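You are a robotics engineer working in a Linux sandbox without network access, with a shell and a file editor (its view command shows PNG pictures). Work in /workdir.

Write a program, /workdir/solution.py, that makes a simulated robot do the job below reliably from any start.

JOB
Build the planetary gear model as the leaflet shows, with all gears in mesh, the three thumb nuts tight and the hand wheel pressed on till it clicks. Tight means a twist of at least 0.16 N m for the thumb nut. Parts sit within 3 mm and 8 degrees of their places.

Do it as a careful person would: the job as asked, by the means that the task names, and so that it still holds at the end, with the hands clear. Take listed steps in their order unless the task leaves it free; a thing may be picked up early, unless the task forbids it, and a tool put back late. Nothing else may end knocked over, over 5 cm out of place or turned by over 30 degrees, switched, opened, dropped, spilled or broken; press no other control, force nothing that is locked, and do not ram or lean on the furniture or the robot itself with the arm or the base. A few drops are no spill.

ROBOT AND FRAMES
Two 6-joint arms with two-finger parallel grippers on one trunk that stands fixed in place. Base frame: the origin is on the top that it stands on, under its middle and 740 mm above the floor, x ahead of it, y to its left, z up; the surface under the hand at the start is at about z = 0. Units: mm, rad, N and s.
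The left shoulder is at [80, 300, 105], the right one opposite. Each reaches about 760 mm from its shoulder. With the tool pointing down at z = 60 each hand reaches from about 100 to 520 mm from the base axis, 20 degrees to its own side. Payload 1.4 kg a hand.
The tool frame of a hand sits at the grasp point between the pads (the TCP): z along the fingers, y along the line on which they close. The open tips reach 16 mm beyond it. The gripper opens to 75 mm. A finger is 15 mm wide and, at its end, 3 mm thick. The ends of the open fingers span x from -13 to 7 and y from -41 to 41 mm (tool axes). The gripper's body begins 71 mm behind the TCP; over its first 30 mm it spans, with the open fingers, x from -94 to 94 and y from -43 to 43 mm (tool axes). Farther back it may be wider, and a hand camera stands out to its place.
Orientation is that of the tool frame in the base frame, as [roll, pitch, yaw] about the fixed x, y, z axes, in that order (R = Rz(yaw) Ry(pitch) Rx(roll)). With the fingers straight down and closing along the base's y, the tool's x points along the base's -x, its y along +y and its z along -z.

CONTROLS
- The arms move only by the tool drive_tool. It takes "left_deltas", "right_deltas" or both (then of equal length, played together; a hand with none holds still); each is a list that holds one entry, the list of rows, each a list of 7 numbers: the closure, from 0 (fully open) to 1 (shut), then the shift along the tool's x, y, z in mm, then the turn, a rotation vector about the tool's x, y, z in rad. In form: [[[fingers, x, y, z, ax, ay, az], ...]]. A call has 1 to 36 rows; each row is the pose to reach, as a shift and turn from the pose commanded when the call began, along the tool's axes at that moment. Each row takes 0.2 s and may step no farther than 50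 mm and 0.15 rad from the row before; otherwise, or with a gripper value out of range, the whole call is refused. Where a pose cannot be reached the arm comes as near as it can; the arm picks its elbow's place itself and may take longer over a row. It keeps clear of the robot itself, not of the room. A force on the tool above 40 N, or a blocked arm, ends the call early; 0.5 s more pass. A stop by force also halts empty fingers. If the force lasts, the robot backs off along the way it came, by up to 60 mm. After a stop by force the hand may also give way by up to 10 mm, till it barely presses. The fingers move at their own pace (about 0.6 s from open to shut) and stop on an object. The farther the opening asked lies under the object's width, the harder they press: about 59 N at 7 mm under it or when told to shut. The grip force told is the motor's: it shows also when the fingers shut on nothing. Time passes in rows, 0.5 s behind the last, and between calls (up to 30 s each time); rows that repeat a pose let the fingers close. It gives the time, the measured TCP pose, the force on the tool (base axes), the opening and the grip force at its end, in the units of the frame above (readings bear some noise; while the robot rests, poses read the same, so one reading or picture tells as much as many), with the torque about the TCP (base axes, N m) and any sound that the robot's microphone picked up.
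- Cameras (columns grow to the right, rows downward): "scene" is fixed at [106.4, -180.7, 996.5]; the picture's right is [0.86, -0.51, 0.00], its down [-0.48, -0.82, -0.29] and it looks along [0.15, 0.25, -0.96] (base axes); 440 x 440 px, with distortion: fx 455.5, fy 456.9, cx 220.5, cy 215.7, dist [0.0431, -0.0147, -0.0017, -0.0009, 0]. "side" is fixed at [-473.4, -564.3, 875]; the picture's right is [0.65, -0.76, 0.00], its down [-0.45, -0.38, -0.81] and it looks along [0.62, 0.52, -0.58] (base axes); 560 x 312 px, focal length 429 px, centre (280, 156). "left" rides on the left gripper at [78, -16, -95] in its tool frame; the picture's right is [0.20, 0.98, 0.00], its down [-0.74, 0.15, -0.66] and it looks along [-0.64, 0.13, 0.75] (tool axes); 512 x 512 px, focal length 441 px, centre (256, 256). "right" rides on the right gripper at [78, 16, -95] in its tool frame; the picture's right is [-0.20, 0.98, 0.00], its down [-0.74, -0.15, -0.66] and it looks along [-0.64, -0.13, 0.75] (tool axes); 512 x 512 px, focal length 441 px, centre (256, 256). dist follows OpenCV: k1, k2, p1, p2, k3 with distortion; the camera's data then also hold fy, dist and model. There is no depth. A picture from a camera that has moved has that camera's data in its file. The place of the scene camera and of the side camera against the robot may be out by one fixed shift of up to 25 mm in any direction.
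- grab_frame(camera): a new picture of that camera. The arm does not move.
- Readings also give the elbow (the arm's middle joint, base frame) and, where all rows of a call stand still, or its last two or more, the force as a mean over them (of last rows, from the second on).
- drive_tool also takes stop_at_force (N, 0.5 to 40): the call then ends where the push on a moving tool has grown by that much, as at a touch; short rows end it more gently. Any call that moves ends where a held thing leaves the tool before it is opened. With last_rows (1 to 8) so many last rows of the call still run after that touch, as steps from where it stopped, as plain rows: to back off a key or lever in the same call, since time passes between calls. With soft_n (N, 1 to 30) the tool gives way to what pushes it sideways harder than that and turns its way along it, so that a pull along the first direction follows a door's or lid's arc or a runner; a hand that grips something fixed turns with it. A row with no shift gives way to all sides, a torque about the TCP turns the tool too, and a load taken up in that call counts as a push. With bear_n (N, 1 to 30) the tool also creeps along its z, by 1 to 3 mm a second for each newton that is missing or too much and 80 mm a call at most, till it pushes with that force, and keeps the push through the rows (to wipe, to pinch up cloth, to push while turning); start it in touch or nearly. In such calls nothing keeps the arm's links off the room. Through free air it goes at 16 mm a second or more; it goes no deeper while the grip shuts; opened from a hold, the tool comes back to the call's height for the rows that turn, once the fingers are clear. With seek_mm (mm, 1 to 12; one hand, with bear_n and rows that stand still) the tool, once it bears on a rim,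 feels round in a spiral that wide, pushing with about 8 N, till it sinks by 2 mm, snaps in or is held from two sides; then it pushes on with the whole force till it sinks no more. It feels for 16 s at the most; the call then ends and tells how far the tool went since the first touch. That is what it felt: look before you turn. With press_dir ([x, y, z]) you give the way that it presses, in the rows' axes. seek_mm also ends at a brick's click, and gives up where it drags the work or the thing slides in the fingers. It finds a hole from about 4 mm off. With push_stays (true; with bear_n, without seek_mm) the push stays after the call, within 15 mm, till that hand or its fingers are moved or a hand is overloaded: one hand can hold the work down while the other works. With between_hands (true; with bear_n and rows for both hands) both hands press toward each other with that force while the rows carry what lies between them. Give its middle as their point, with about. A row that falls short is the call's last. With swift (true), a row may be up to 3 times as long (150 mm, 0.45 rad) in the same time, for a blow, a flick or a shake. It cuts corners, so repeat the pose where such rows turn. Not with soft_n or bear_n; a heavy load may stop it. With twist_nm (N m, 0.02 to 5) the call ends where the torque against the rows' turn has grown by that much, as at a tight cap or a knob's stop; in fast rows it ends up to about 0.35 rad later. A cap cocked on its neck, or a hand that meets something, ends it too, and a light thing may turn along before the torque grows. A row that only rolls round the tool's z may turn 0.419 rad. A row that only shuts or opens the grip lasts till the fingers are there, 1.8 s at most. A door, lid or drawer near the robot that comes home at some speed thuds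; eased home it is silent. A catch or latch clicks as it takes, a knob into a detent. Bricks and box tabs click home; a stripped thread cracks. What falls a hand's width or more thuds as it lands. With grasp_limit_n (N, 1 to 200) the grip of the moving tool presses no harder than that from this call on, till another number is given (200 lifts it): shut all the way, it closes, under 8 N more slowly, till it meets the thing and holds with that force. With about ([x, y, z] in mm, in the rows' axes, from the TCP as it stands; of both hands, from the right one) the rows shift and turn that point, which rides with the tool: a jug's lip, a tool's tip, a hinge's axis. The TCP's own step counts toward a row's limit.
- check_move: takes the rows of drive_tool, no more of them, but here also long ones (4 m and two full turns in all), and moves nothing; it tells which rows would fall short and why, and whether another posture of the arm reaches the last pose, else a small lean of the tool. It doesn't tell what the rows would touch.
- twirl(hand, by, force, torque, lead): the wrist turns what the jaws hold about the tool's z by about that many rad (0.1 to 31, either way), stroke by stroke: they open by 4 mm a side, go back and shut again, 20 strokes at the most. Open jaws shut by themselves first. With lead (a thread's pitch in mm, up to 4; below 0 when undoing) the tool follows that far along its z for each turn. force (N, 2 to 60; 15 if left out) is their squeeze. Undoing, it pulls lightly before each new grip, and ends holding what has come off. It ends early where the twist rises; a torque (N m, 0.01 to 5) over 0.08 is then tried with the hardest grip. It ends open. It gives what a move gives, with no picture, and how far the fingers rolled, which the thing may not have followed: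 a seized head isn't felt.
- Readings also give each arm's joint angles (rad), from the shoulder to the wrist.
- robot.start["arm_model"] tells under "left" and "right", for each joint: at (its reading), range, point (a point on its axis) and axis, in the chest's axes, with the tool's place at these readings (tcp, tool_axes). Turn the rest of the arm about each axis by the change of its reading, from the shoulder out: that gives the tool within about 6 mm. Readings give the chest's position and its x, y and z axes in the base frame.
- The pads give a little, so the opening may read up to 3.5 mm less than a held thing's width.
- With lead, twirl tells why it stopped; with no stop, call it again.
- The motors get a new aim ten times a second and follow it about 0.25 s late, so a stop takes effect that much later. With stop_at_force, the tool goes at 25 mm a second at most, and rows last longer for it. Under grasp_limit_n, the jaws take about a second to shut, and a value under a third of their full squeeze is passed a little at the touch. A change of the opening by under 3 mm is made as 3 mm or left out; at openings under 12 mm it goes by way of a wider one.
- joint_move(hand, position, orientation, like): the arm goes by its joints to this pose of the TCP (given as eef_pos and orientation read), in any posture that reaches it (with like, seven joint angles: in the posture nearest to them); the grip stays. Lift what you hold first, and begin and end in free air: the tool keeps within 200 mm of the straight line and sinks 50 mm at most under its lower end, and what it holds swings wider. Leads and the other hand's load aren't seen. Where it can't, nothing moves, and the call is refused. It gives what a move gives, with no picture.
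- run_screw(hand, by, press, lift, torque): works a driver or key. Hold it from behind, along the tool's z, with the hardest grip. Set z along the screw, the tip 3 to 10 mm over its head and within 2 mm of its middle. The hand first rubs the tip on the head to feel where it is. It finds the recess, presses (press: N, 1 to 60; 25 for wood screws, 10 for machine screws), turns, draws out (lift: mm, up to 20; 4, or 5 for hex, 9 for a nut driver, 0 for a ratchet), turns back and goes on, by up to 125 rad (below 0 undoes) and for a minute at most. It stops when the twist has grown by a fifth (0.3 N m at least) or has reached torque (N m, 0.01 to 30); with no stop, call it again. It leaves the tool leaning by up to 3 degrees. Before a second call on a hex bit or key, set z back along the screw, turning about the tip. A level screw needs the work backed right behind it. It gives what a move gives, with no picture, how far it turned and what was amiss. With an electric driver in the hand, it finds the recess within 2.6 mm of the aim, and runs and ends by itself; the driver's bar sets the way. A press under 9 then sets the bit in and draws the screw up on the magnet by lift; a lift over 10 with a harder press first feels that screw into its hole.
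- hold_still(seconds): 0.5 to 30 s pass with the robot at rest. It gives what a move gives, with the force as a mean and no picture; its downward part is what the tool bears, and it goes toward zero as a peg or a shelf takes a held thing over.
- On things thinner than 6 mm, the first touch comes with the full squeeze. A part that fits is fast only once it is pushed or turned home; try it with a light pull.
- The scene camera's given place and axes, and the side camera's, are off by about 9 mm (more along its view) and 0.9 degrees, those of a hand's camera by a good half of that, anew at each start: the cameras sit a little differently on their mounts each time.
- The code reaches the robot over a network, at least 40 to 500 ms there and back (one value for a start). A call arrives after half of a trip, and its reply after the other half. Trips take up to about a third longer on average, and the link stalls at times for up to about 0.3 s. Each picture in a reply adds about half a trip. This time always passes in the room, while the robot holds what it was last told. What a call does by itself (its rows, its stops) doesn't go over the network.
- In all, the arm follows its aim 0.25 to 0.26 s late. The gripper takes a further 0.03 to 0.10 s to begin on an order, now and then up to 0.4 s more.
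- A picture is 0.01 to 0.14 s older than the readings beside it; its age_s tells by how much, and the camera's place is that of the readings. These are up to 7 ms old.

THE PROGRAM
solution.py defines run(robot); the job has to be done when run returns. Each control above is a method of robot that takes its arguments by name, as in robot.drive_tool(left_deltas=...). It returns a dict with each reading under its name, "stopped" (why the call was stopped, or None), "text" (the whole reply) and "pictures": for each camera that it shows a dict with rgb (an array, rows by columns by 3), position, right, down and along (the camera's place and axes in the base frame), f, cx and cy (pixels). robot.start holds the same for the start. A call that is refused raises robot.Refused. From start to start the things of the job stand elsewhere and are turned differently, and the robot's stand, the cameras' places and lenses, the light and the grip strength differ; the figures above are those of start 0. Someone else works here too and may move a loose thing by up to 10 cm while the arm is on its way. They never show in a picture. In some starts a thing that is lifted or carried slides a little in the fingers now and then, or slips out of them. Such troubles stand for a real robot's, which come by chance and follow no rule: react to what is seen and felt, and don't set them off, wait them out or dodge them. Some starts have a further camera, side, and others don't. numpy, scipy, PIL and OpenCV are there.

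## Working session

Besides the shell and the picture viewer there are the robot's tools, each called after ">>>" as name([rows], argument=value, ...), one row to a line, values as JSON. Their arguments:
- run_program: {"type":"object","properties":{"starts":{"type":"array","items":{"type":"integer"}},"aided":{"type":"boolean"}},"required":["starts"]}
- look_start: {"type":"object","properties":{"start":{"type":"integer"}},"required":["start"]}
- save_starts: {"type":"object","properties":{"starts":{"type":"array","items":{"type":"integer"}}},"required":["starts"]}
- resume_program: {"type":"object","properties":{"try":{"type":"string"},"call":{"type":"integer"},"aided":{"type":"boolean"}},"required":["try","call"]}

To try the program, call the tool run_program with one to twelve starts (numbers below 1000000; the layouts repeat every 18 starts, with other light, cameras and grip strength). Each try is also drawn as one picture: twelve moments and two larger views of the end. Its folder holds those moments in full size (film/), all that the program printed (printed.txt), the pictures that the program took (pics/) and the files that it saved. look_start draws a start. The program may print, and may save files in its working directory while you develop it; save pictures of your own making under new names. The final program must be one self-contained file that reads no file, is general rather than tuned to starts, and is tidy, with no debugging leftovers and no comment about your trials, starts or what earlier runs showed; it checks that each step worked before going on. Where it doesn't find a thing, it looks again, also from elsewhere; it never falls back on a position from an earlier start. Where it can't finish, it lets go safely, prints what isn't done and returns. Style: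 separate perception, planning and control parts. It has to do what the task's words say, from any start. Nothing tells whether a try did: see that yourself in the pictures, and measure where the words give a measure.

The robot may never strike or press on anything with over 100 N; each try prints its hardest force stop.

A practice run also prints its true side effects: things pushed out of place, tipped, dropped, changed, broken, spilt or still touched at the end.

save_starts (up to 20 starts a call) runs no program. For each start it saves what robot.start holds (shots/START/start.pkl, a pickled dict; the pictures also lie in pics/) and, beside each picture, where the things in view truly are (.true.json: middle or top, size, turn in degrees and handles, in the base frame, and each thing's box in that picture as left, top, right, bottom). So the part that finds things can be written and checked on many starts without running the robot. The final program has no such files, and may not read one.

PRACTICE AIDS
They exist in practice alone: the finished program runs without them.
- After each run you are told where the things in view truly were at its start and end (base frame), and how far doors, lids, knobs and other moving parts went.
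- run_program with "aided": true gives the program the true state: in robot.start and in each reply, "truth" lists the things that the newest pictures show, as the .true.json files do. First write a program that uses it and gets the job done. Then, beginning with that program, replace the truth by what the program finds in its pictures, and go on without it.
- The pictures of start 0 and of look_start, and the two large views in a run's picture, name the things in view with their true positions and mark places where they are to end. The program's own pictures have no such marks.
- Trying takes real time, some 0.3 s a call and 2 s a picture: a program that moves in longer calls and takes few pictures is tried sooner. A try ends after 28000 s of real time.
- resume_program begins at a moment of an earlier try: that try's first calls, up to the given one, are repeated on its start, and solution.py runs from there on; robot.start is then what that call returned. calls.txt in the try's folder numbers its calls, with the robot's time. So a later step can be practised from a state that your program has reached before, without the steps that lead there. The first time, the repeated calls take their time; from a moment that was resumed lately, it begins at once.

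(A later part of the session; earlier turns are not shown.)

```bash
cd /workdir; cat src/45*.py src/50*.py
```

```text
def trust(thing):
    """The evidence that a part is where the map has it."""
    return sum(max(score - 0.5, -0.12) for score in thing.scores.values())


class Floor:
    """What the table top looks like from above: bare, covered by a wooden board, or neither."""
    ORIGIN, GRAIN, SIZE = np.array([-60.0, -700.0]), 3.0, (240, 480)

    def __init__(self):
        self.votes = np.zeros((3, *self.SIZE), np.float32)
        self.points = np.dstack([*np.indices(self.SIZE) * self.GRAIN + self.ORIGIN[:, None, None], np.full(self.SIZE, 4.0)])

    def add(self, view):
        points = apply(inverse(view.camera), self.points)
        uv = view.picture.project(points)
        weight = view.picture.shows(uv) * (points[..., 2] > 20) * ramp(norm(points, axis=2), 450, 200) ** 2
        r, g, b = np.moveaxis(sample(view.picture.image, uv), 2, 0) + 1
        wood = (b / r < 0.7) & (g / r < 0.9) & (g / r > 0.55) & (r > 35)
        bare = (np.abs(b / r - 1) < 0.22) & (np.abs(g / r - 1) < 0.14) & (r > 45)
        self.votes += weight * np.array([bare, wood, ~(wood | bare)])

    def at(self, grid, points):
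        cells = np.clip(np.round((np.asarray(points)[..., :2] - self.ORIGIN) / self.GRAIN).astype(int), 0, np.array(self.SIZE) - 1)
        return grid[cells[..., 0], cells[..., 1]]

    def heights(self):
        wood = np.uint8(self.votes[1] > self.votes[0])
        wood = cv2.morphologyEx(cv2.morphologyEx(wood, cv2.MORPH_OPEN, np.ones((3, 3))), cv2.MORPH_CLOSE, np.ones((13, 13)))
        return 6.0 * cv2.morphologyEx(wood, cv2.MORPH_OPEN, np.ones((17, 17)))

    def coverage(self):
        return cv2.blur(np.minimum(self.votes.sum(0), 1), (41, 41))

    def room(self):
        """The distance from each cell to the nearest one that is not bare table."""
        bare = np.uint8(self.votes[0] > self.votes[1] + self.votes[2])
        return self.GRAIN * cv2.distanceTransform(cv2.morphologyEx(bare, cv2.MORPH_CLOSE, np.ones((2, 2))), cv2.DIST_L2, 3)


class Room:
    """The furniture round the work: the bench to its left, the leaflet behind it and the wall to its right."""

    def __init__(self):
        self.middle = self.bench = None
        self.doubt = 22.0       # how far the bench may be from where it is taken to be

    def place(self, base):
        self.middle, self.bench = base[:2], shift(base[0], base[1] + 410, Bench.top)

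    def find_bench(self, views):
        spread = np.diag([16, 12, 1, 0.003, 0.003, 0.03]) ** 2
        fits = [(fit_shape(v.picture, Bench(), inverse(v.camera) @ self.bench, spread), v) for v in views
                if norm(v.camera[:2, 3] - self.bench[:2, 3]) < 260]
        fits = [(fit, v) for fit, v in fits if fit.seen > 0.35 and fit.score > 0.25]
        if fits:
            fit, view = max(fits, key=lambda item: item[0].score)
            self.bench, self.doubt = view.camera @ fit.pose, 3.0

    def gap(self, points):
        """How far these points keep from the furniture."""
        if self.middle is None:
            return np.inf
        x, y, z = (apply(inverse(self.bench), points) + (self.doubt, self.doubt, 0)).T
        bench, upon_bench = np.max([-x, -y, z], 0), np.max([55 - x, 30 - y, z - 150], 0)
        x, y, z = (points - (*self.middle, 0)).T
        return np.min([bench, upon_bench, np.maximum(200 + 0.2 * z - x, np.abs(y - 50) - 240), y + 600])

    def overlap(self, point, radius):
        """How far a circle round a point has to move to the right to be clear of the bench."""
        if self.middle is None:
            return 0.0
        x, y, _ = apply(inverse(self.bench), point) + self.doubt
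        return max(0.0, y + np.sqrt(radius ** 2 - min(x, 0) ** 2)) if x > -radius else 0.0


class Scene:
    """Keeps track of the base and of the loose parts through the views of both hands."""

    def __init__(self, arms):
        self.map, self.floor, self.room = Map(arms), Floor(), Room()
        self.model, self.base = Base(), None
        self.greys = {}         # for each calibrated arm, the colours in which its camera saw the slate
        self.misses = []        # places at which a part was not there to be taken

    @property
    def parts(self):
        return [thing for thing in self.map.things if thing is not self.base]

    def bodies(self, but=None):
        """Everything known to stand about, as (shape, pose)."""
        return [(t.shape, t.pose) for t in self.map.things if t is not but and (t is self.base or trust(t) > 0)]

    def in_front(self, view, but=None, extra=()):
        """The bodies near a view's line of sight, in the camera's frame."""
        back = inverse(view.camera)
        bodies = [(shape, back @ T) for shape, T in [*self.bodies(but), *extra]]
        return [(shape, T) for shape, T in bodies if T[2, 3] > 0 and (np.abs(T[:2, 3]) < 0.6 * T[2, 3] + 1.5 * shape.radius).all()]

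    def track(self, view, thing, extra=(), least=0.6):
        """Fits a known thing where it should be in a view. None if it is not in sight."""
        T = inverse(view.camera) @ thing.pose
        if norm(T[:3, 3]) > min(600 if thing is self.base else 430, (view.camera[2, 3] - thing.position[2]) / 0.3):
            return None
        others = self.in_front(view, thing, extra)
        if view.picture.visible(thing.shape, T, others)[1] < least:
            return None
        slack = (0.5, 0.5, 0.5, 0, 0, 0) if thing is self.base else (1.5, 1.5, 1.5, 0.01, 0.01, 0.01)
        return fit_shape(view.picture, thing.shape, T, 4 * self.map.doubt(view, thing) + np.diag(slack) ** 2, others)

    def observe(self, view, extra=(), parts=None):
        """Refines the map with what a view shows of the base and of these parts (of all, if none are named)."""
        if view not in self.map.views:
            self.map.views.append(view)
        if view.arm not in self.greys and not self.calibrate(view):
            return
        for group in ([self.base], self.parts if parts is None else parts):
            for thing in (t for t in group if t not in view.fits):
                fit = self.track(view, thing, extra, 0.2 if thing is self.base else 0.35 if thing.shape.radius > 40 else 0.6)
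                if fit:
                    thing.scores[view.number] = fit.score
                    if fit.score > (0.35 if thing is self.base else 0.48):
                        view.fits[thing] = fit
            self.map.solve(1)
        if self.base in view.fits and not self.model.mounted:
            self.balance(view)

    def calibrate(self, view):
        """Ties an arm to the map by a first sight of the base."""
        fit = find_base(view.picture, view.camera, self.model, loose=True)
        if fit:
            self.base = self.base or self.map.add(self.model, view.camera @ fit.pose)
            view.fits[self.base], self.greys[view.arm] = fit, []
            self.map.solve(4)
            self.room.place(self.base.position)
        return fit is not None

    def refind_base(self, view, extra=(), anywhere=False):
        """Looks for a base that has been moved: close by, or anywhere in the view. Tells whether it is found."""
        others = self.in_front(view, self.base, extra)
        spread = (8, 8, 1, 0.005, 0.005, 0.08)
        fit = fit_shape(view.picture, self.model, inverse(view.camera) @ self.base.pose, np.diag(spread) ** 2, others)
        if fit.score < 0.38 and anywhere:
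            fit = find_base(view.picture, view.camera, self.model, False, others) or fit
        if fit.score < 0.38 or fit.seen < 0.2:
            return False
        view.fits[self.renew(self.base, spread, view.camera @ fit.pose)] = fit
        self.map.views += [view] * (view not in self.map.views)
        self.map.solve(2)
        return True

    def balance(self, view):
        uv = view.picture.project(apply(view.fits[self.base].pose, arc(58, 0, 10)[:, :3]))
        uv = uv[view.picture.shows(uv)]
        if len(uv) > 15:
            grey = np.median(sample(view.picture.rgb, uv[None])[0], 0) + 1.0
            self.greys[view.arm].append(grey / grey.mean())
            view.arm.balance = 1 / np.median(self.greys[view.arm], 0)

    def explore(self, view, shapes, raised=0.0, tumbled=False):
        """Adds the parts of these shapes that a view shows and the map lacks: on the table, or raised on the base."""
        def wanted(shape, T):
            known = any(t.shape is shape and norm(t.position[:2] - T[:2, 3]) < 1.5 * shape.radius for t in self.parts)
            supported = not raised or norm(T[:2, 3] - self.base.position[:2]) < 100
            resting = -10 < shape.lowest(T) - raised < 32 and (tumbled or tilt_of(T) < 0.8)
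            return not known and supported and resting and -50 < T[0, 3] < 600

        for shape, fit in detect(view.picture, view.camera, shapes, wanted, self.in_front(view), raised, tumbled):
            thing = self.map.add(shape, view.camera @ fit.pose, (10, 10, 10, 0.2, 0.2, 0.2))
            thing.scores[view.number], view.fits[thing] = fit.score, fit
        self.map.solve(2)

    def reorient(self, thing, views):
        """Tries a part in all the ways it can lie against these views together, and enters it anew if another is better."""
        shape, middle = thing.shape, apply(thing.pose, thing.shape.middle)
        sights = [(view.picture, inverse(view.camera), self.in_front(view, thing)) for view in views]

        def merit(T):
            return sum(picture.slide(shape, back @ T, 3, others)[0] for picture, back, others in sights)

        best = max((shape.centred(R, middle) for R in shape.orientations()), key=merit)
        if len(views) > 1 and merit(best) > merit(thing.pose):
            self.discard(thing)
            self.map.add(shape, best, (2, 2, 2, 0.07, 0.07, 0.07))

    def note_part(self, shape, T):
        """Enters a part that a hand has left at T."""
        self.map.add(shape, T, (2, 2, 1, 0.01, 0.01, 0.03)).scores[None] = 1.5
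        self.map.solve(1)

    def missed(self, thing):
        """How often a hand has failed to take a part at this place."""
        return sum(norm(place[:2] - thing.position[:2]) < 8 for place in self.misses)

    def discard(self, thing):
        for view in self.map.views:
            view.fits.pop(thing, None)
        self.map.remove(thing)

    def weed(self):
        """Checks all parts against all open views, and drops those that these do not bear out."""
        for _ in range(2):
            for view in self.map.views:
                self.observe(view)
                view.picture.forget()
            kept = []
            for thing in sorted(self.parts, key=trust, reverse=True):
                clash = any(max(t.shape.radius, thing.shape.radius) < 25 and norm(t.position - thing.position)
                            < 0.8 * (t.shape.radius + thing.shape.radius) for t in kept)
                if trust(thing) > 0 and not clash:
                    kept.append(thing)
                else:
                    self.discard(thing)

    def settle(self):
        """Notes what the open views show of the table top, and closes them."""
        for view in self.map.views:
            if view.arm in self.greys:
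                self.floor.add(view)
                view.picture.forget()
        self.map.fold()

    def renew(self, thing, spread, T=None):
        """Allows for a thing having been moved by about this much, or to T. Gives its new entry in the map."""
        new = self.map.add(thing.shape, thing.pose if T is None else T, spread)
        new.scores = dict(thing.scores)
        self.base = new if thing is self.base else self.base
        self.map.remove(thing)
        return new

    def fit_held(self, view, load):
        """Measures how a part lies in the fingers; it may have slid since it was taken."""
        back, others = inverse(view.arm.mount), self.in_front(view)
        others = [(shape, T) for shape, T in others if shape is self.model]
        to_part = adjoint(pose(load.expected[:3, :3].T))
        firm, slid = (to_part @ np.diag(s) ** 2 @ to_part.T for s in ((0.8, 0.5, 0.7, 0.008, 0.02, 0.05), (4, 1, 4, 0.03, 0.15, 0.15)))
        fit = fit_shape(view.picture, load.shape, back @ load.expected, firm, others, shaded=True)
        other = fit_shape(view.picture, load.shape, back @ load.pose, slid, others, shaded=True)
        if other.score > fit.score + 0.05:
            fit, load.expected = other, view.arm.mount @ other.pose
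        if fit.score > 0.28:
            load.pose = view.arm.mount @ fit.pose
        return fit

    def fit_mounted(self, view, shape, seat, extra=(), turn=0.02, lift=1.0):
        """Fits a part near a seat on the base. Gives its pose in the base's frame, and the fit."""
        rest = Base()
        rest.mounted = [(s, T) for s, T in self.model.mounted if s is not shape or norm(T[:3, 3] - seat[:3, 3]) > 1]
        base = inverse(view.camera) @ self.base.pose
        others = [(rest, base)] + [(s, inverse(view.camera) @ T) for s, T in extra]
        doubt = np.diag([0.6, 0.6, lift, 0.02 * lift, 0.02 * lift, turn]) ** 2
        fit = fit_shape(view.picture, shape, base @ seat, doubt, others, shaded=True)
        return inverse(base) @ fit.pose, fit

    def find_on_pin(self, view, shape, seat, top):
        """The pose, in the base's frame, of a part that is on its pin at any height up to `top`. None if it is not seen."""
        best, least = None, 0.36
        for z in np.arange(0, top - seat[2, 3] + 2, 3):
            T, fit = self.fit_mounted(view, shape, shift(z=z) @ seat, turn=0.15, lift=1.5)
            if fit.score > least and fit.seen > 0.25:
                best, least = pose(rz(yaw_of(T)), (*seat[:2, 3], T[2, 3])), fit.score + 0.06 * (z == 0)
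        return best

    def fit_gears(self, view, extra=()):
        """Measures how the mounted gears are turned. Gives the seats of those in view, each with whether its gear is on it."""
        seats = []
        for k, (shape, T) in enumerate(self.model.mounted):
            if shape in (SUN, PLANET):
                found, fit = self.fit_mounted(view, shape, T, extra, turn=0.15, lift=0.3)
                if fit.score > 0.4 and fit.seen > 0.2:
                    self.model.mounted[k] = shape, pose(rz(yaw_of(found)), T[:3, 3])
                if fit.seen > 0.35 and shape is PLANET:
                    seats.append((k, fit.score > 0.28 and found[2, 3] < T[2, 3] + 1.3))
        return seats


@dataclass
class Load:
    """A part in a hand: its pose in the tool's frame as measured, and as the grasp lets one expect."""
    shape: Shape
    pose: np.ndarray
    expected: np.ndarray
    width: float


# ======================================================================
# Planning: the leaflet's steps, and how to take and carry each part
# ======================================================================

@dataclass(eq=False)
class Step:
    shape: Shape
    at: np.ndarray          # the part's seat, in the base's frame
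    entry: float            # the height of its underside when it first meets its pin
    caught: float           # a height below which it has gone onto its pin
< truncated lines 297-331 >
...in places]
    return steps


def meshed(shape, seat, mounted):
    """A seat, turned as little as it takes for a gear's teeth to fall between those of its neighbours."""
    if shape not in (PLANET, RING):
        return seat
    turns = [PI / 12 - yaw_of(T) if s is SUN else yaw_of(T) for s, T in mounted if s is (SUN if shape is PLANET else PLANET)]
    planet = np.angle(np.exp(12j * np.array(turns)).sum()) / 12
    wanted = planet if shape is PLANET else planet / 3 + PI / 36
    return seat @ pose(rz(wrap(wanted - yaw_of(seat), shape.period)))


# For each part: the width between the pads, and how high above its underside the fingertips end.
GRIPS = {SPACER: (18.0, 1.5), BEARING: (22.0, -1.5), SUN: (15.8, 22.0), PLANET: (40.0, 2.0), RING: (14.5, 7.0),
         SLEEVE: (13.0, 8.0), BRIDGE: (67.0, -1.5), NUT: (24.0, 4.9), WHEEL: (44.0, 12.5)}
CLEAR = 92.0                # a height above everything on the table
MAST = (0.0, 0.0, -1.0, 48.0, 0.0, 2000.0)
HAND_BODY = np.array([(x, y, -71) for x in np.linspace(-94, 94, 9) for y in (-43, 43)]
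                     + [(x, y, -71) for x in (-94, 100) for y in (-20, 0, 20)] + [(-85, 0, -160)])


def grasps(shape, lean, raised=0.0):
    """Poses of the tool, in the part's frame, in which it can hold the part."""
    width, tips = GRIPS[shape]
    height = (tips + raised + 4 + 5 * abs(np.sin(lean))) * UP
    if shape is RING:
        places = [(58.75 * ray(a), a + s * PI / 2) for a in np.arange(0.5, 36, 2) * PI / 18 for s in (1, -1)]
    elif shape is BRIDGE:
        places = [((47 - width / 2) * ray(a), a + s * PI / 2) for a in np.arange(3) * shape.period for s in (1, -1)]
    else:
        places = [(np.zeros(3), a) for a in (np.arange(0.5, 12) * PI / 6 if shape is PLANET else np.arange(24) * PI / 12)]
    back = 2.0 if shape is PLANET else 0.5
    return [pose(tool_axes(heading, lean), p + height) @ shift(back, 0, 4 - TIP) for p, heading in places]


def finger_points(opening):
    """Points on the outside of the lower fingers."""
    rows = []
    for up, back, thick in ((0, -7, 3), (8, -13, 4.3), (16, -19, 5.6), (28, -30, 7.6), (40, -41, 12.5), (53, -53, 18)):
        rows += [(7, 0, TIP - up), (7, thick, TIP - up), (back / 2, 0.7 * thick, TIP - up), (back, 0, TIP - up), (back, 3, TIP - up)]
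    return np.vstack([on_finger(rows, side, opening) for side in (1, -1)])


def hand_points(opening):
    """Points on the outside of the whole hand."""
    roots = [(x, 25, -52) for x in (6, -20, -45, -70)]
    return np.vstack([finger_points(opening), HAND_BODY] + [on_finger(roots, side, opening) for side in (1, -1)])


def on_nut(place, heading):
    """The pose of a tool that turns a nut. It leans, so that the wrist stays nearly over the post."""
    return pose(tool_axes(heading, 0.17), place + (GRIPS[NUT][1] + 4) * UP) @ shift(0.5, 0, 4 - TIP)


WIDEST = 75.0
OPEN_HAND = hand_points(WIDEST)


def opening_for(shape, spare):
    return min(WIDEST, GRIPS[shape][0] + spare)


def tried(hand, tool, avoid):
    return any(side == hand.side and norm(to_twist(inverse(T) @ tool)[3:]) < 0.4 for side, T in avoid)


@dataclass
class Plan:
    hand: "Hand"
    grasp: np.ndarray       # the tool in the part's frame
    goal: np.ndarray        # the part in the world, where it is to go
    cost: float
    relay: bool = False     # whether the goal is only a place on the table

    def approach(self, shape, T):
        """The way by which the open fingers come to a part at T, in its frame: its direction and its length."""
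        if tilt_of(self.grasp @ pose(POINTING_DOWN)) < 0.65:
            return UP, shape.height - GRIPS[shape][1]
        return T[2, :3], shape.radius + 4


class Planner:
    def __init__(self, scene, hands):
        self.scene, self.hands = scene, hands
        self.heights, self.tubes = None, []

    def refresh(self, but=None):
        """Takes note of where things stand now."""
        scene = self.scene
        self.heights = scene.floor.heights()
        self.tubes = [MAST]
        for shape, T in scene.bodies(but):
            lean = np.sin(tilt_of(T))
            for x, y, inner, outer, z0, z1 in shape.tubes():
                outer += (z1 - z0) * lean / 2 + (2.5 if shape in (PLANET, SUN) else 0)
                middle = apply(T, (x, y, (z0 + z1) / 2))
                self.tubes.append((*middle[:2], inner, outer, 0, middle[2] + (z1 - z0) / 2 + outer * lean + shape.crank))

    def floor(self, points):
        on_base = (np.abs(apply(inverse(self.scene.base.pose), points)[:, :2]) < Base.radius + 1).all(1)
        return np.where(on_base, Base.levels[0], self.scene.floor.at(self.heights, points))

    def clearance(self, tool, opening):
        """How near the hand comes to other things when it goes straight down to this pose."""
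        points = apply(tool, hand_points(opening))
        x, y, inner, outer, _, top = np.array(self.tubes).T[:, :, None]
        r = np.hypot(points[:, 0] - x, points[:, 1] - y)
        body = apply(tool, HAND_BODY)
        return min(np.maximum(np.maximum(r - outer, inner - r), points[:, 2] - top).min(), (body[:, 2] - self.floor(body)).min() - 6)

    def headroom(self, tool, opening, level):
        """How far the fingertips stay above the table, the boards and the slate."""
        points = apply(tool, finger_points(opening + 3)[[0, 1, 3, 4, 30, 31, 33, 34]])
        floor = self.floor(points)
        return (points[:, 2] - (np.maximum(floor, 6) if level in (None, 6) else floor)).min()

    def strain(self, hand, tool, lifts):
        """A cost of having the tool at this pose and at these heights above it; infinite if it cannot."""
        if tool[1, 3] * hand.inward > 135:
            return np.inf
        margin = np.inf
        for lift in lifts:
            u = hand.arm.readings(shift(z=lift) @ tool)
            margin = min(margin, hand.linkage.margin(u))
            if margin < 0.03:
                return np.inf
        gap = self.scene.room.gap(apply(tool, OPEN_HAND))
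        if gap < 3:
            return np.inf
        cramped = max(0.0, 110 - norm(apply(tool, [(85, 0, -70), (-35, 0, -110)])[:, :2] - hand.linkage.foot[:2], axis=1).min())
        return 0.08 / margin + 0.15 * u[5] ** 2 + 8 / gap + (cramped / 30) ** 2

    def crowding(self, tool, opening):
        gap = self.clearance(tool, opening)
        return np.inf if gap < 0.5 else 4 / gap

    def admits(self, hand, tool):
        nearer = shift(*4 * ray(bearing_of(hand.linkage.foot - tool[:3, 3]))) @ tool
        return hand.admits(nearer) and hand.admits(shift(z=45) @ tool)

    def picks(self, hand, thing, lean, avoid):
        """The grasps that a hand can take on a part, with their costs, the best first."""
        shape, found = thing.shape, []
        for k, grasp in enumerate(grasps(shape, lean)):
            tool, opening = thing.pose @ grasp, opening_for(shape, 10)
            raised = max(0.0, 1.2 - self.headroom(tool, opening, thing.level))
            if raised > 6 or tilt_of(tool @ pose(POINTING_DOWN)) > 0.7 or tried(hand, tool, avoid):
                continue
            grasp = shift(z=raised) @ grasp
            tool = thing.pose @ grasp
            cost = self.strain(hand, tool, (0, 45)) + 0.5 * raised + 3 * abs(lean) + 2 * tilt_of(tool @ pose(POINTING_DOWN)) ** 2
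            if cost < np.inf:
                found.append((cost + self.crowding(tool, opening), grasp))
        return ((cost, grasp) for cost, grasp in sorted(found, key=lambda item: item[0])
                if cost < np.inf and self.admits(hand, thing.pose @ grasp))

    def put(self, hand, shape, grasp, seat, lift):
        """The best turn of a part on a seat for this grasp: its cost and the part's pose."""
        best = np.inf, seat
        for turn in np.arange(0, 2 * PI - 0.01, max(shape.period, PI / 18) if shape.period else PI / 12):
            goal = seat @ pose(rz(turn))
            tool = goal @ grasp
            if abs(wrap(bearing_of(-tool[:3, 0]) - bearing_of(tool[:3, 3] - hand.linkage.foot))) < 2.2:
                cost = self.strain(hand, tool, (0, lift))
                if cost < best[0]:
                    best = min(best, (cost + self.crowding(tool, opening_for(shape, 7)), goal), key=lambda item: item[0])
        return best

    def transfer(self, hand, thing, seat, lift, leans, avoid=()):
        """The best way for one hand to bring a part to a seat, or None."""
        plans = []
        for lean in leans:
            for cost, grasp in itertools.islice(self.picks(hand, thing, lean, avoid), 4 if thing.shape in (RING, BRIDGE) else 1):
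                if not plans or cost < min(plan.cost for plan in plans):
                    more, goal = self.put(hand, thing.shape, grasp, seat, lift)
                    plans += [Plan(hand, grasp, goal, cost + more)] * int(more < np.inf)
        return min(plans, key=lambda plan: plan.cost, default=None)

    def side_picks(self, hand, thing, avoid):
        """Grasps across a part that lies on its side or its top, leaning toward the end that belongs up."""
        shape, found = thing.shape, []
        middle, opening = apply(thing.pose, shape.middle), opening_for(shape, 10)
        ways = np.arange(12) * PI / 6 if tilt_of(thing.pose) > 3 else bearing_of(thing.pose[:3, 2]) + np.array([0, PI])
        for way, lean in itertools.product(ways, (0.68, 0.6, 0.4, 0.1, -0.1, -0.4, -0.6, -0.68)):
            tool = pose(tool_axes(way, lean), middle) @ shift(0.5, 0, 4 - TIP)
            raised = max(0.0, 1.0 - self.headroom(tool, opening, 0))
            grasp = inverse(thing.pose) @ shift(z=raised) @ tool
            turn = tilt_of(grasp @ pose(POINTING_DOWN))
            turn = min(turn, PI - turn) if shape.tumble <= PI / 2 else turn
            if raised < 4 and not tried(hand, tool, avoid):
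                cost = self.strain(hand, tool, (0, 45)) + self.crowding(thing.pose @ grasp, opening) + 0.5 * raised + 8 * turn
                found += [(cost, grasp)] * int(cost < np.inf)
        return (item for item in sorted(found, key=lambda item: item[0]) if self.admits(hand, thing.pose @ item[1]))

    def stand(self, hand, shape, grasp):
        """The best way to put a part on the table as nearly upright as this grasp allows: its cost and the part's pose."""
        best, place = (np.inf, None), self.spare_place(shape, hand)[:3, 3]
        for heading, lean in itertools.product(np.arange(24) * PI / 12, (0, 0.2, 0.4, 0.6, 0.7, -0.2, -0.4, -0.6, -0.7)):
            T = shape.centred(tool_axes(heading, lean) @ grasp[:3, :3].T, place)
            T = shift(z=-min(shape.lowest(T), self.headroom(T @ grasp, opening_for(shape, 8), 0) - 2.5)) @ T
            tilt = min(tilt_of(T), PI - tilt_of(T)) if shape.tumble <= PI / 2 else tilt_of(T)
            cost = self.strain(hand, T @ grasp, (0, 30)) + 10 * tilt
            if cost < best[0]:
                best = min(best, (cost + self.crowding(T @ grasp, opening_for(shape, 8)), T), key=lambda item: item[0])
        return best

    def righting(self, hand, thing, avoid):
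        """How a hand can turn a part that has fallen over toward upright, or None."""
        for cost, grasp in itertools.islice(self.side_picks(hand, thing, avoid), 3):
            more, goal = self.stand(hand, thing.shape, grasp)
            if more < np.inf:
                return Plan(hand, grasp, goal, cost + more, relay=True)
        return None

    def spare_place(self, shape, hand=None):
        """A bare place on the table, between the arms or else in front of this hand."""
        floor = self.scene.floor
        ideal = np.array([200.0, 0.0]) if hand is None else hand.linkage.foot[:2] * (1, 0.6) + (170, 0)
        points = floor.points[::2, ::2].reshape(-1, 3)
        points = points[(np.abs(points[:, :2] - ideal - (15, 0)) < 112).all(1)]
        room = floor.at(floor.room(), points)
        for x, y, _, outer, *_ in self.tubes:
            room = np.minimum(room, np.hypot(points[:, 0] - x, points[:, 1] - y) - outer)
        room = np.minimum(room, np.abs(apply(inverse(self.scene.base.pose), points)[:, :2]).max(1) - Base.radius)
        merit = np.minimum(room - shape.radius, 40) - 0.1 * np.abs(points[:, :2] - ideal).sum(1)
        return shift(*points[merit.argmax(), :2])

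    def plan(self, step, seat, thing, avoid=()):
        """How to bring a part to its seat: at once, or else first to a place that both hands reach."""
        self.refresh(but=thing)
        leans = (0.0, 0.2, 0.4, -0.2, -0.4, 0.6)
        lift = max(step.entry, Base.post_top) + 12 - step.at[2]
        plans = [self.transfer(hand, thing, seat, lift, leans[:4], avoid) for hand in self.hands]
        best = min(filter(None, plans), key=lambda plan: plan.cost, default=None)
        spare = self.spare_place(step.shape)
        if (best is None or best.cost > 6) and norm(spare[:2, 3] - thing.position[:2]) > 70:
            for plan in filter(None, (self.transfer(hand, thing, spare, 30, leans, avoid) for hand in self.hands)):
                plan.cost, plan.relay = plan.cost + 4, True
                best = plan if best is None or plan.cost < best.cost else best
        if best is None and tilt_of(thing.pose) > 0.6 and thing.shape.radius < 30:
            plans = [self.righting(hand, thing, avoid) for hand in self.hands]
            best = min(filter(None, plans), key=lambda plan: plan.cost, default=None)
        return best

    def put_aside(self, hand):
        """Where a hand can put down what it holds."""
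        self.refresh()
        shape, grasp = hand.load.shape, inverse(hand.load.pose)
        cost, goal = self.stand(hand, shape, grasp)
        return Plan(hand, grasp, self.spare_place(shape) if goal is None else goal, cost, relay=True)

    def regrip(self, shape, T, avoid):
        """How to get hold of a part that is on its pin, or None."""
        self.refresh()
        plans = [Plan(hand, grasp, T, cost) for hand in self.hands for lean in (0.0, 0.2)
                 for cost, grasp in itertools.islice(self.picks(hand, Thing(shape, T), lean, avoid), 1)]
        return min(plans, key=lambda plan: plan.cost, default=None)

    def stroke(self, place):
        """The hand that can turn a nut farthest at one go, and its headings from the first to the last."""
        strokes = []
        for hand in self.hands:
            headings = bearing_of(place - hand.linkage.foot) + np.arange(1.75, -1.8, -0.14)
            tools = [on_nut(place, heading) for heading in headings]
            margins = [hand.linkage.margin(hand.arm.readings(T)) if self.strain(hand, T, (0,)) < np.inf else 0 for T in tools]
            for _, run in itertools.groupby(zip(headings, margins), key=lambda item: item[1] > 0.08):
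                run = np.array(list(run))
                run = run[max(0, len(run) - 22) // 2:][:22]
                strokes += [(np.minimum(run[:, 1], 0.2).sum(), hand, run[:, 0])] * int(run[0, 1] > 0.08 and len(run) > 3)
        return max(strokes, key=lambda stroke: stroke[0], default=(0, None, None))[1:]
```

```bash
cd /workdir; cat src/60*.py
```

```text
# ======================================================================
# Control: moving one hand
# ======================================================================

class Trouble(Exception):
    """A step went wrong. The text says how; `place` is where a part went missing."""

    def __init__(self, text, place=None):
        super().__init__(text)
        self.place = place


class Hand:
    def __init__(self, robot, side):
        self.robot, self.side, self.room = robot, side, Room()
        start = robot.start
        self.linkage = Linkage(start["arm_model"][side], np.array(start["chest position"]))
        self.inward = -1 if side == "left" else 1
        self.u, self.slack, self.jitter = None, np.zeros(6), np.zeros(6)
        self.load, self.clicked = None, False
        self.offsets = [np.zeros(3)]    # how far the poses that come with pictures lie from the readings
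        self.note(start)
        self.closure = float(np.clip(1 - self.opening / WIDEST, 0, 1))
        self.arm = ArmModel(self.linkage, side, measure_mount([Picture(start["pictures"][side])], side, self.opening))

    def note(self, reply, passed=()):
        """Takes in the readings of a reply; `passed` are the joint angles on the way there."""
        key = self.side + "_"
        self.told = np.array(reply[key + "eef_pos"])
        self.reading = pose(Rotation.from_euler("xyz", reply[key + "orientation"]).as_matrix(), self.told + np.median(self.offsets, 0))
        self.opening, self.force = reply[key + "grip_width"], np.array(reply[key + "contact_force"])
        self.torque = np.array(reply[key + "wrist_torque"])
        self.stopped = reply.get("stopped")
        self.clicked |= any(word in str(reply.get("heard")) for word in ("snap", "click"))
        self.fell_short = any("out of reach" in name for name in reply)
        for u in [*passed, self.linkage.angles(self.reading)]:
            if u is not None:
                if self.u is not None:
                    self.slack = np.clip(self.slack + (u - self.u) / ArmModel.PLAY, -1, 1)
                self.u = u
        if self.load and self.opening < 0.6 * self.load.width:
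            shape, self.load = self.load.shape, None
            raise Trouble(f"the {shape.name} has slipped from the fingers", self.tool[:3, 3])

    @property
    def tool(self):
        return self.arm.tool(self.u, self.slack) @ from_twist(self.jitter)

    def drive(self, rows, **options):
        """Plays rows of twists from the commanded pose."""
        rows = [[self.closure, *map(float, row)] for row in rows]
        return self.robot.drive_tool(**{self.side + "_deltas": [rows]}, **options)

    def follow(self, path, **options):
        """Goes through poses, given as they would be read. Tells whether it got to the end."""
        longest = 0.44 if options.get("swift") else 0.148
        while path:
            path = self.straight(self.reading, path[0], 45) + path[1:]
            rows = np.array([to_twist(inverse(self.reading) @ T) for T in path[:36]])
            count = 1 + int(np.cumprod(norm(np.diff(rows[:, 3:], axis=0), axis=1) < longest).sum())
            reply = self.drive(rows[:count], **options)
            self.note(reply, [] if reply.get("stopped") else [self.linkage.angles(T) for T in path[:count - 1]])
            if self.stopped or self.fell_short:
                return False
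            path = path[count:]
        return True

    def trace(self, poses, **options):
        """Goes through true poses that lie close together."""
        return self.follow([self.linkage.chain(self.aim(T))[0] for T in poses], **options)

    def aim(self, T):
        """The joint readings that put the tool at T."""
        T = T @ inverse(from_twist(self.jitter))
        u = self.arm.readings(T, self.slack)
        if u is not None:
            u = self.arm.readings(T, np.clip(self.slack + (u - self.u) / ArmModel.PLAY, -1, 1))
        if self.linkage.margin(u) < -0.01:
            raise Trouble(f"the {self.side} hand cannot reach a pose")
        return u

    def admits(self, T):
        """Whether the hand keeps clear of the robot's own body at a pose that it can reach."""
        if norm(T[:2, 3] - self.linkage.foot[:2]) > 200 and norm(T[:2, 3]) > 230:
            return True
        row = to_twist(inverse(self.reading) @ self.linkage.chain(self.arm.readings(T))[0])
        text = self.robot.check_move(**{self.side + "_deltas": [[[0.0, *map(float, row)]]]})["text"]
        return "robot's body" not in text or "no clear posture" not in text

    def straight(self, start, goal, step):
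        move = to_twist(inverse(start) @ goal)
        n = int(max(norm(move[:3]) / step, norm(move[3:]) / 0.12)) + 1
        return [start @ from_twist(move * k / n) for k in range(1, n + 1)]

    def move(self, *goals, step=30.0, **options):
        """Goes in straight lines through true poses."""
        path = [self.reading]
        for T in goals:
            path += self.straight(path[-1], self.linkage.chain(self.aim(T))[0], step)
        if not self.follow(path[1:], **options) and self.stopped:
            raise Trouble(f"the {self.side} hand was stopped: {self.stopped}")

    def settle(self, goal, within=0.6, tries=3):
        """Comes down onto a true pose. The joints stick, so each try ends with the same descent."""
        if norm(self.tool[:3, 3] - goal[:3, 3]) > 3:
            self.move(goal, step=6)
        for _ in range(tries):
            miss = self.tool[:3, 3] - goal[:3, 3]
            if norm(miss[:2]) < within and abs(miss[2]) < 2 * within:
                break
            self.move(*(shift(*0.3 * miss + z * UP) @ goal for z in (7, 7, 3.5, 0)))

    def way_down(self):
        """The direction, in the axes of the rows, in which the tool truly goes straight down."""
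        way = (inverse(self.reading) @ self.linkage.chain(self.aim(shift(z=-20) @ self.tool))[0])[:3, 3]
        return [float(x) for x in way / norm(way)]

    def press(self, force, seconds):
        """Goes straight down until it pushes with this force."""
        self.note(self.drive(np.zeros((int(np.clip(5 * seconds, 5, 36)), 6)), bear_n=force, press_dir=self.way_down()))

    def rise(self, by):
        """Goes straight up by this much, or as far as the arm can."""
        here = self.tool
        for z in np.arange(by, 4, -5):
            if self.linkage.margin(self.arm.readings(shift(z=z) @ here)) > 0.02:
                return self.move(shift(z=min(z, 10)) @ here, shift(z=z) @ here, step=12)

    def swing(self, start, goal):
        """A way between two joint readings along which the tool's height changes evenly."""
        ends = [self.linkage.chain(u)[0] for u in (start, goal)]
        for n in itertools.count(1):
            path = [self.linkage.chain(start + (goal - start) * s)[0] for s in np.linspace(0, 1, n + 1)]
            for T, z in zip(path, np.linspace(ends[0][2, 3], ends[1][2, 3], n + 1)):
                T[2, 3] = z
            steps = np.array([to_twist(inverse(a) @ b) for a, b in zip(path, path[1:])])
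            if norm(steps[:, :3], axis=1).max() < 45 and norm(steps[:, 3:], axis=1).max() < 0.125:
                return path[1:]

    def underside(self):
        """The lowest points of the fingers and of their load."""
        points = np.array([(x, y, TIP) for x in (-7, 7) for y in (-41, 41)])
        if self.load:
            points = np.r_[points, apply(self.load.pose, arc(self.load.shape.radius, 0, self.load.shape.radius / 2)[:, :3])]
        return points

    def lowest(self, T):
        return apply(T, self.underside())[:, 2].min()

    def aloft(self, T):
        """A pose above T that is clear of everything, drawn in or leaned out as far as the arm needs."""
        T = shift(y=-self.room.overlap(T[:3, 3], max(75, norm(self.underside(), axis=1).max() + 5))) @ T
        out = bearing_of(T[:3, 3] - self.linkage.foot)
        changes = itertools.product(range(-90, 150, 10), np.arange(0, 0.8, 0.1))
        for back, lean in sorted(changes, key=lambda c: abs(c[0]) + 200 * c[1]):
            above = pose(rz(out) @ ry(-lean) @ rz(-out) @ T[:3, :3], T[:3, 3] - back * ray(out))
            above[2, 3] += max(0.0, CLEAR - self.lowest(above))
            roomy = norm(above[:2, 3] - self.linkage.foot[:2]) > 140
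            if roomy and self.linkage.margin(self.arm.readings(above)) > 0.015 and self.admits(above):
                return above
        raise Trouble(f"the {self.side} hand cannot rise from a pose")

    def route(self, start, goal):
        """A swing between two joint readings, drawn in on the way if it would come near the furniture."""
        for way in range(2):
            ends = [start, goal]
            if way:
                turn = (start[0] + goal[0]) / 2
                middle = pose(tool_axes(turn + (start[5] + goal[5]) / 2), self.linkage.foot + 170 * ray(turn) + 45 * UP)
                ends.insert(1, self.aim(middle))
            path = [T for a, b in zip(ends, ends[1:]) for T in self.swing(a, b)]
            tools = [self.arm.tool(u, 0.0) for u in map(self.linkage.angles, path) if u is not None]
            gaps = [self.room.gap(apply(T, self.underside())) for T in tools]
            if min(gaps, default=np.inf) >= min(6, *gaps[:1], *gaps[-1:]):
                break
        return path

    def travel(self, goal, within=8.0):
        """Rises, swings over, and comes down to a true pose."""
        for _ in range(3):
            here, path = self.tool, [self.reading]
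            self.jitter = np.zeros(6)
            if self.lowest(here) < CLEAR - 5:
                path += self.straight(path[-1], self.linkage.chain(self.aim(self.aloft(here)))[0], 35)
            low = self.lowest(goal) < CLEAR
            path += self.route(self.linkage.angles(path[-1]), self.aim(self.aloft(goal) if low else goal))
            if low:
                path += self.straight(path[-1], self.linkage.chain(self.aim(goal))[0], 20)
            if self.follow(path[1:]) or not self.stopped and norm(self.tool[:3, 3] - goal[:3, 3]) < within:
                return
            if self.stopped:
                break
        raise Trouble(f"the {self.side} hand was stopped on its way: {self.stopped or 'out of reach'}")

    def grip(self, opening, force=200):
        self.closure = float(np.clip(1 - opening / WIDEST, 0, 1))
        self.note(self.drive([np.zeros(6)], grasp_limit_n=force))

    def let_go(self, spare=8.0):
        self.load = None
        self.grip(self.opening + spare)

    def feel(self):
        self.note(self.robot.hold_still(seconds=0.6))

    def frame(self):
        return self.robot.grab_frame(camera=self.side)["pictures"][self.side]

    def view(self):
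        picture = Picture(self.frame(), self.arm.balance)
        picture.mask_gripper(self.arm.mount, self.opening)
        reading = picture.reported @ inverse(nominal_mount(self.side))
        self.offsets = self.offsets[-8:] + [reading[:3, 3] - self.told]
        u = self.linkage.angles(reading)
        if u is not None:
            self.u, self.reading = u, reading
        return View(self.arm, self.u, self.slack, picture)

    def carried(self, view):
        """The part in the fingers, if any, as a list of (shape, pose)."""
        return [(self.load.shape, view.tool @ self.load.pose)] if self.load else []

    def post(self, reach, angle):
        """A pose high above the table, at this distance from the arm's foot and this angle toward the other arm."""
        heading = self.inward * np.radians(angle)
        for height, lean in ((140, 0), (125, 0), (112, 0), (112, 0.1), (112, 0.2)):
            T = pose(tool_axes(heading, lean), (*(self.linkage.foot + reach * ray(heading))[:2], height))
            T[2, 3] += max(0.0, CLEAR - self.lowest(T))
            if self.linkage.margin(self.arm.readings(T)) > 0.07:
                break
        return T

    def can_go(self, T):
        roomy = self.room.gap(apply(T, OPEN_HAND)) > 10 and T[1, 3] * self.inward < 135
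        return roomy and self.linkage.margin(self.arm.readings(T)) > 0.06

    def lookout(self, point, turn=0.0, lean=0.0, roll=0.0, distance=90.0):
        """A pose, high above the table, from which the camera sees a point."""
        heading = bearing_of(point - self.linkage.foot)
        for back, more in sorted(itertools.product(range(-60, 250, 10), (0, 0.1, 0.2)), key=lambda c: abs(c[0]) + 550 * c[1]):
            R = rz(heading) @ ry(-more) @ tool_axes(turn, lean, roll)
            T = pose(R, point - R @ (-45, 0, distance) - back * ray(heading + turn / 2))
            T[2, 3] = max(T[2, 3], 115)
            if self.can_go(T) and norm(T[:2, 3] - self.linkage.foot[:2]) > 100:
                return T
        return None

    def park(self):
        if norm(self.tool[:3, 3] - self.post(170, -5)[:3, 3]) > 40:
            self.travel(self.post(170, -5), within=30)
```

```bash
cd /workdir; cat src/70*.py; sed -n 1,45p src/50*.py
```

```text
# ======================================================================
# Control: looking for things
# ======================================================================

class Scout:
    """Moves the hand cameras about to calibrate the arms and to find the parts."""

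    FIND = ((200, 25), (200, 55), (300, 45), (300, 20), (120, 60), (200, 0), (330, 60))
    BASE_VIEWS = ((0, 0, 0, 90), (1.0, 0, 0, 90), (-1.0, 0, 0, 90), (-0.5, 0.3, 0.3, 130), (0.5, 0.3, -0.3, 130), (0, 0.35, 0, 170))
    SWEEP = ((340, 50), (340, 25), (340, 0), (320, -20), (220, -35), (220, 0), (220, 85), (120, 105), (120, 55), (120, 5), (120, -45))
    SPOTS = [np.array([x, y, 0.0]) for x in (110, 250, 390) for y in range(-520, 640, 145)]

    def __init__(self, scene, hands, steps):
        self.scene, self.hands, self.steps = scene, hands, steps

    def call(self, hand):
        """Has the other hand make room for this one."""
        for other in self.hands:
            if other is not hand:
                other.park()

    def nearest(self, point):
        hand = min(self.hands, key=lambda h: norm(point[:2] - h.linkage.foot[:2]))
        self.call(hand)
        return hand

    def needed(self, shape):
        return sum(step.shape is shape and step.placed is None for step in self.steps)

    def lacking(self):
        found = [t.shape for t in self.scene.parts if trust(t) > 0.25 and self.scene.missed(t) < 2]
        return {shape for shape in LOOKS if found.count(shape) < self.needed(shape)}

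    def look(self, hand, parts=None):
        """Takes a picture and brings the map up to date with it."""
        view = hand.view()
        self.scene.observe(view, hand.carried(view), parts)
        hand.jitter = view.jitter
        return view

    def watch(self, hand):
        """Takes a picture in which the base should be seen where it is believed to be."""
        view, scene = self.look(hand, []), self.scene
        score = scene.base.scores.get(view.number, 1.0)
        if scene.base not in view.fits and score < 0.35 and not scene.refind_base(view, hand.carried(view)) and score < 0.2:
            raise Trouble("the base is not where it was")
        hand.jitter = view.jitter
        return view

    def visit(self, hand, T):
        """Looks from a pose, if the hand can go there."""
        if T is None or self.scene.base and not hand.can_go(T):
            return None
        hand.travel(T, within=np.inf)
        view = self.look(hand)
        view.picture.forget()
        return view

    def calibrate(self, hand):
        """Measures the camera's place on the hand, then the arm's errors from views of the base."""
        self.call(hand)
        pictures = []
        for reach, angle in ((220, 10), (130, 40), (130, 5), (200, 25)):
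            hand.travel(hand.post(reach, angle), within=np.inf)
            pictures.append(Picture(hand.frame()))
        hand.arm.seen_mount = measure_mount(pictures, hand.side, hand.opening)
        hand.arm.set(hand.arm.x)
        for reach, angle in self.FIND * 2:
            if hand.arm not in self.scene.greys:
                self.visit(hand, hand.post(reach, angle))
        if hand.arm not in self.scene.greys:
            raise Trouble(f"the {hand.side} camera does not find the base")
        for view in self.BASE_VIEWS:
            self.visit(hand, hand.lookout(self.scene.base.position, *view))

    def survey(self):
        scene = self.scene
        for hand in self.hands:
            self.calibrate(hand)
            if hand.side == "left":
                for turn in (0.0, 0.5):
                    self.visit(hand, hand.lookout(scene.room.bench[:3, 3] * (1, 1, 0) - (50, 50, 0), turn))
                scene.room.find_bench(scene.map.views[-2:])
            for reach, angle in self.SWEEP:
                self.visit(hand, hand.post(reach, angle))
        for view in scene.map.views:
            if view.arm in scene.greys:
                view.picture.balance = view.arm.balance
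                scene.observe(view)
                scene.explore(view, LOOKS)
                view.picture.forget()
        scene.weed()
        scene.settle()
        self.confirm([t for t in scene.parts if trust(t) < 0.6 or tilt_of(t.pose) > 0.3])
        self.search()

    def confirm(self, things):
        """Looks at doubtful parts from two more sides, and from a third if they may have fallen over."""
        for thing in things:
            hand = self.nearest(thing.position)
            views = [self.visit(hand, hand.lookout(thing.position, turn)) for turn in (0.7, -0.7)]
            if thing.level is None or trust(thing) < 0.3:
                views.append(self.visit(hand, hand.lookout(thing.position, lean=-0.15, distance=75)))
                self.scene.reorient(thing, [view for view in views if view])
        self.scene.weed()
        self.scene.settle()

    def search(self, near=None, turns=(0.0,)):
        """Looks round a point, and then all over the table, until no part is lacking."""
        scene = self.scene
        if near is None:
            coverage = scene.floor.coverage()
            spots = sorted(self.SPOTS, key=lambda spot: scene.floor.at(coverage, spot))
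        else:
            near = near * (1, 1, 0)
            spots = [near, *(near + 80 * ray(k * PI / 2) for k in range(4)), *sorted(self.SPOTS, key=lambda spot: norm(spot - near))]
        for turn, spot in itertools.product(turns, spots):
            shapes, known = self.lacking(), scene.parts
            if not shapes:
                return
            hand = self.nearest(spot)
            view = self.visit(hand, hand.lookout(spot, turn))
            if view:
                for raised in (0, 22, 40) if norm(spot - scene.base.position) < 170 else (0,):
                    scene.explore(view, shapes, raised, tumbled=True)
                self.confirm([t for t in scene.parts if t not in known])

    def base_views(self, hand):
        """Views of the base from one side after another. If it has been moved, it is found again."""
        found = False
        for k in range(len(self.BASE_VIEWS) + len(self.FIND)):
            wide = k - len(self.BASE_VIEWS)
            T = hand.lookout(self.scene.base.position, *self.BASE_VIEWS[k]) if wide < 0 else hand.post(*self.FIND[wide])
            view = self.visit(hand, T)
            if view and (self.scene.base in view.fits or self.scene.refind_base(view, hand.carried(view), anywhere=True)):
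                found = True
                yield view
        if not found:
            raise Trouble("the base is not to be found")

# ======================================================================
# Planning: the leaflet's steps, and how to take and carry each part
# ======================================================================

@dataclass(eq=False)
class Step:
    shape: Shape
    at: np.ndarray          # the part's seat, in the base's frame
    entry: float            # the height of its underside when it first meets its pin
    caught: float           # a height below which it has gone onto its pin
    name: str
    placed: np.ndarray = None       # the part's pose in the base's frame, once it is on its pin
    clicked: bool = False
    presses: int = 0
    troubles: int = 0
    avoid: list = field(default_factory=list)       # grasps that have gone wrong

    @property
    def push_fit(self):
        return self.shape in (BEARING, WHEEL)

    @property
    def force(self):
        return 30.0 if self.push_fit else 4.0 if self.shape in (RING, NUT) else 7.0

    @property
    def within(self):
        """How well the part has to be centred for it to go on."""
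        return 0.45 if self.shape in (PLANET, RING, BRIDGE) else 0.7

    @property
    def rest(self):
        """The height to which a push brings the part."""
        return 46.9 if self.shape is NUT else self.at[2]


def leaflet():
    centre = [(np.zeros(3), "")]
    posts = [(p, f" on post {k + 1}") for k, p in enumerate(Base.posts)]
    steps = []
    for shape, places, z, entry, caught in (
            (SPACER, [(np.zeros(3), " on the centre pin")], 0, 28, 20), (SPACER, posts, 0, 51, 43), (BEARING, posts, 8, 51, 45),
            (SUN, centre, 8, 28, 20), (PLANET, posts, 8, 20, 11.5), (RING, centre, 0, 20, 8), (SLEEVE, posts, 15, 51, 43),
            (BRIDGE, centre, 33, 51, 40), (NUT, posts, 39, 51, 48.4), (WHEEL, centre, 44, 54, 50)):
```

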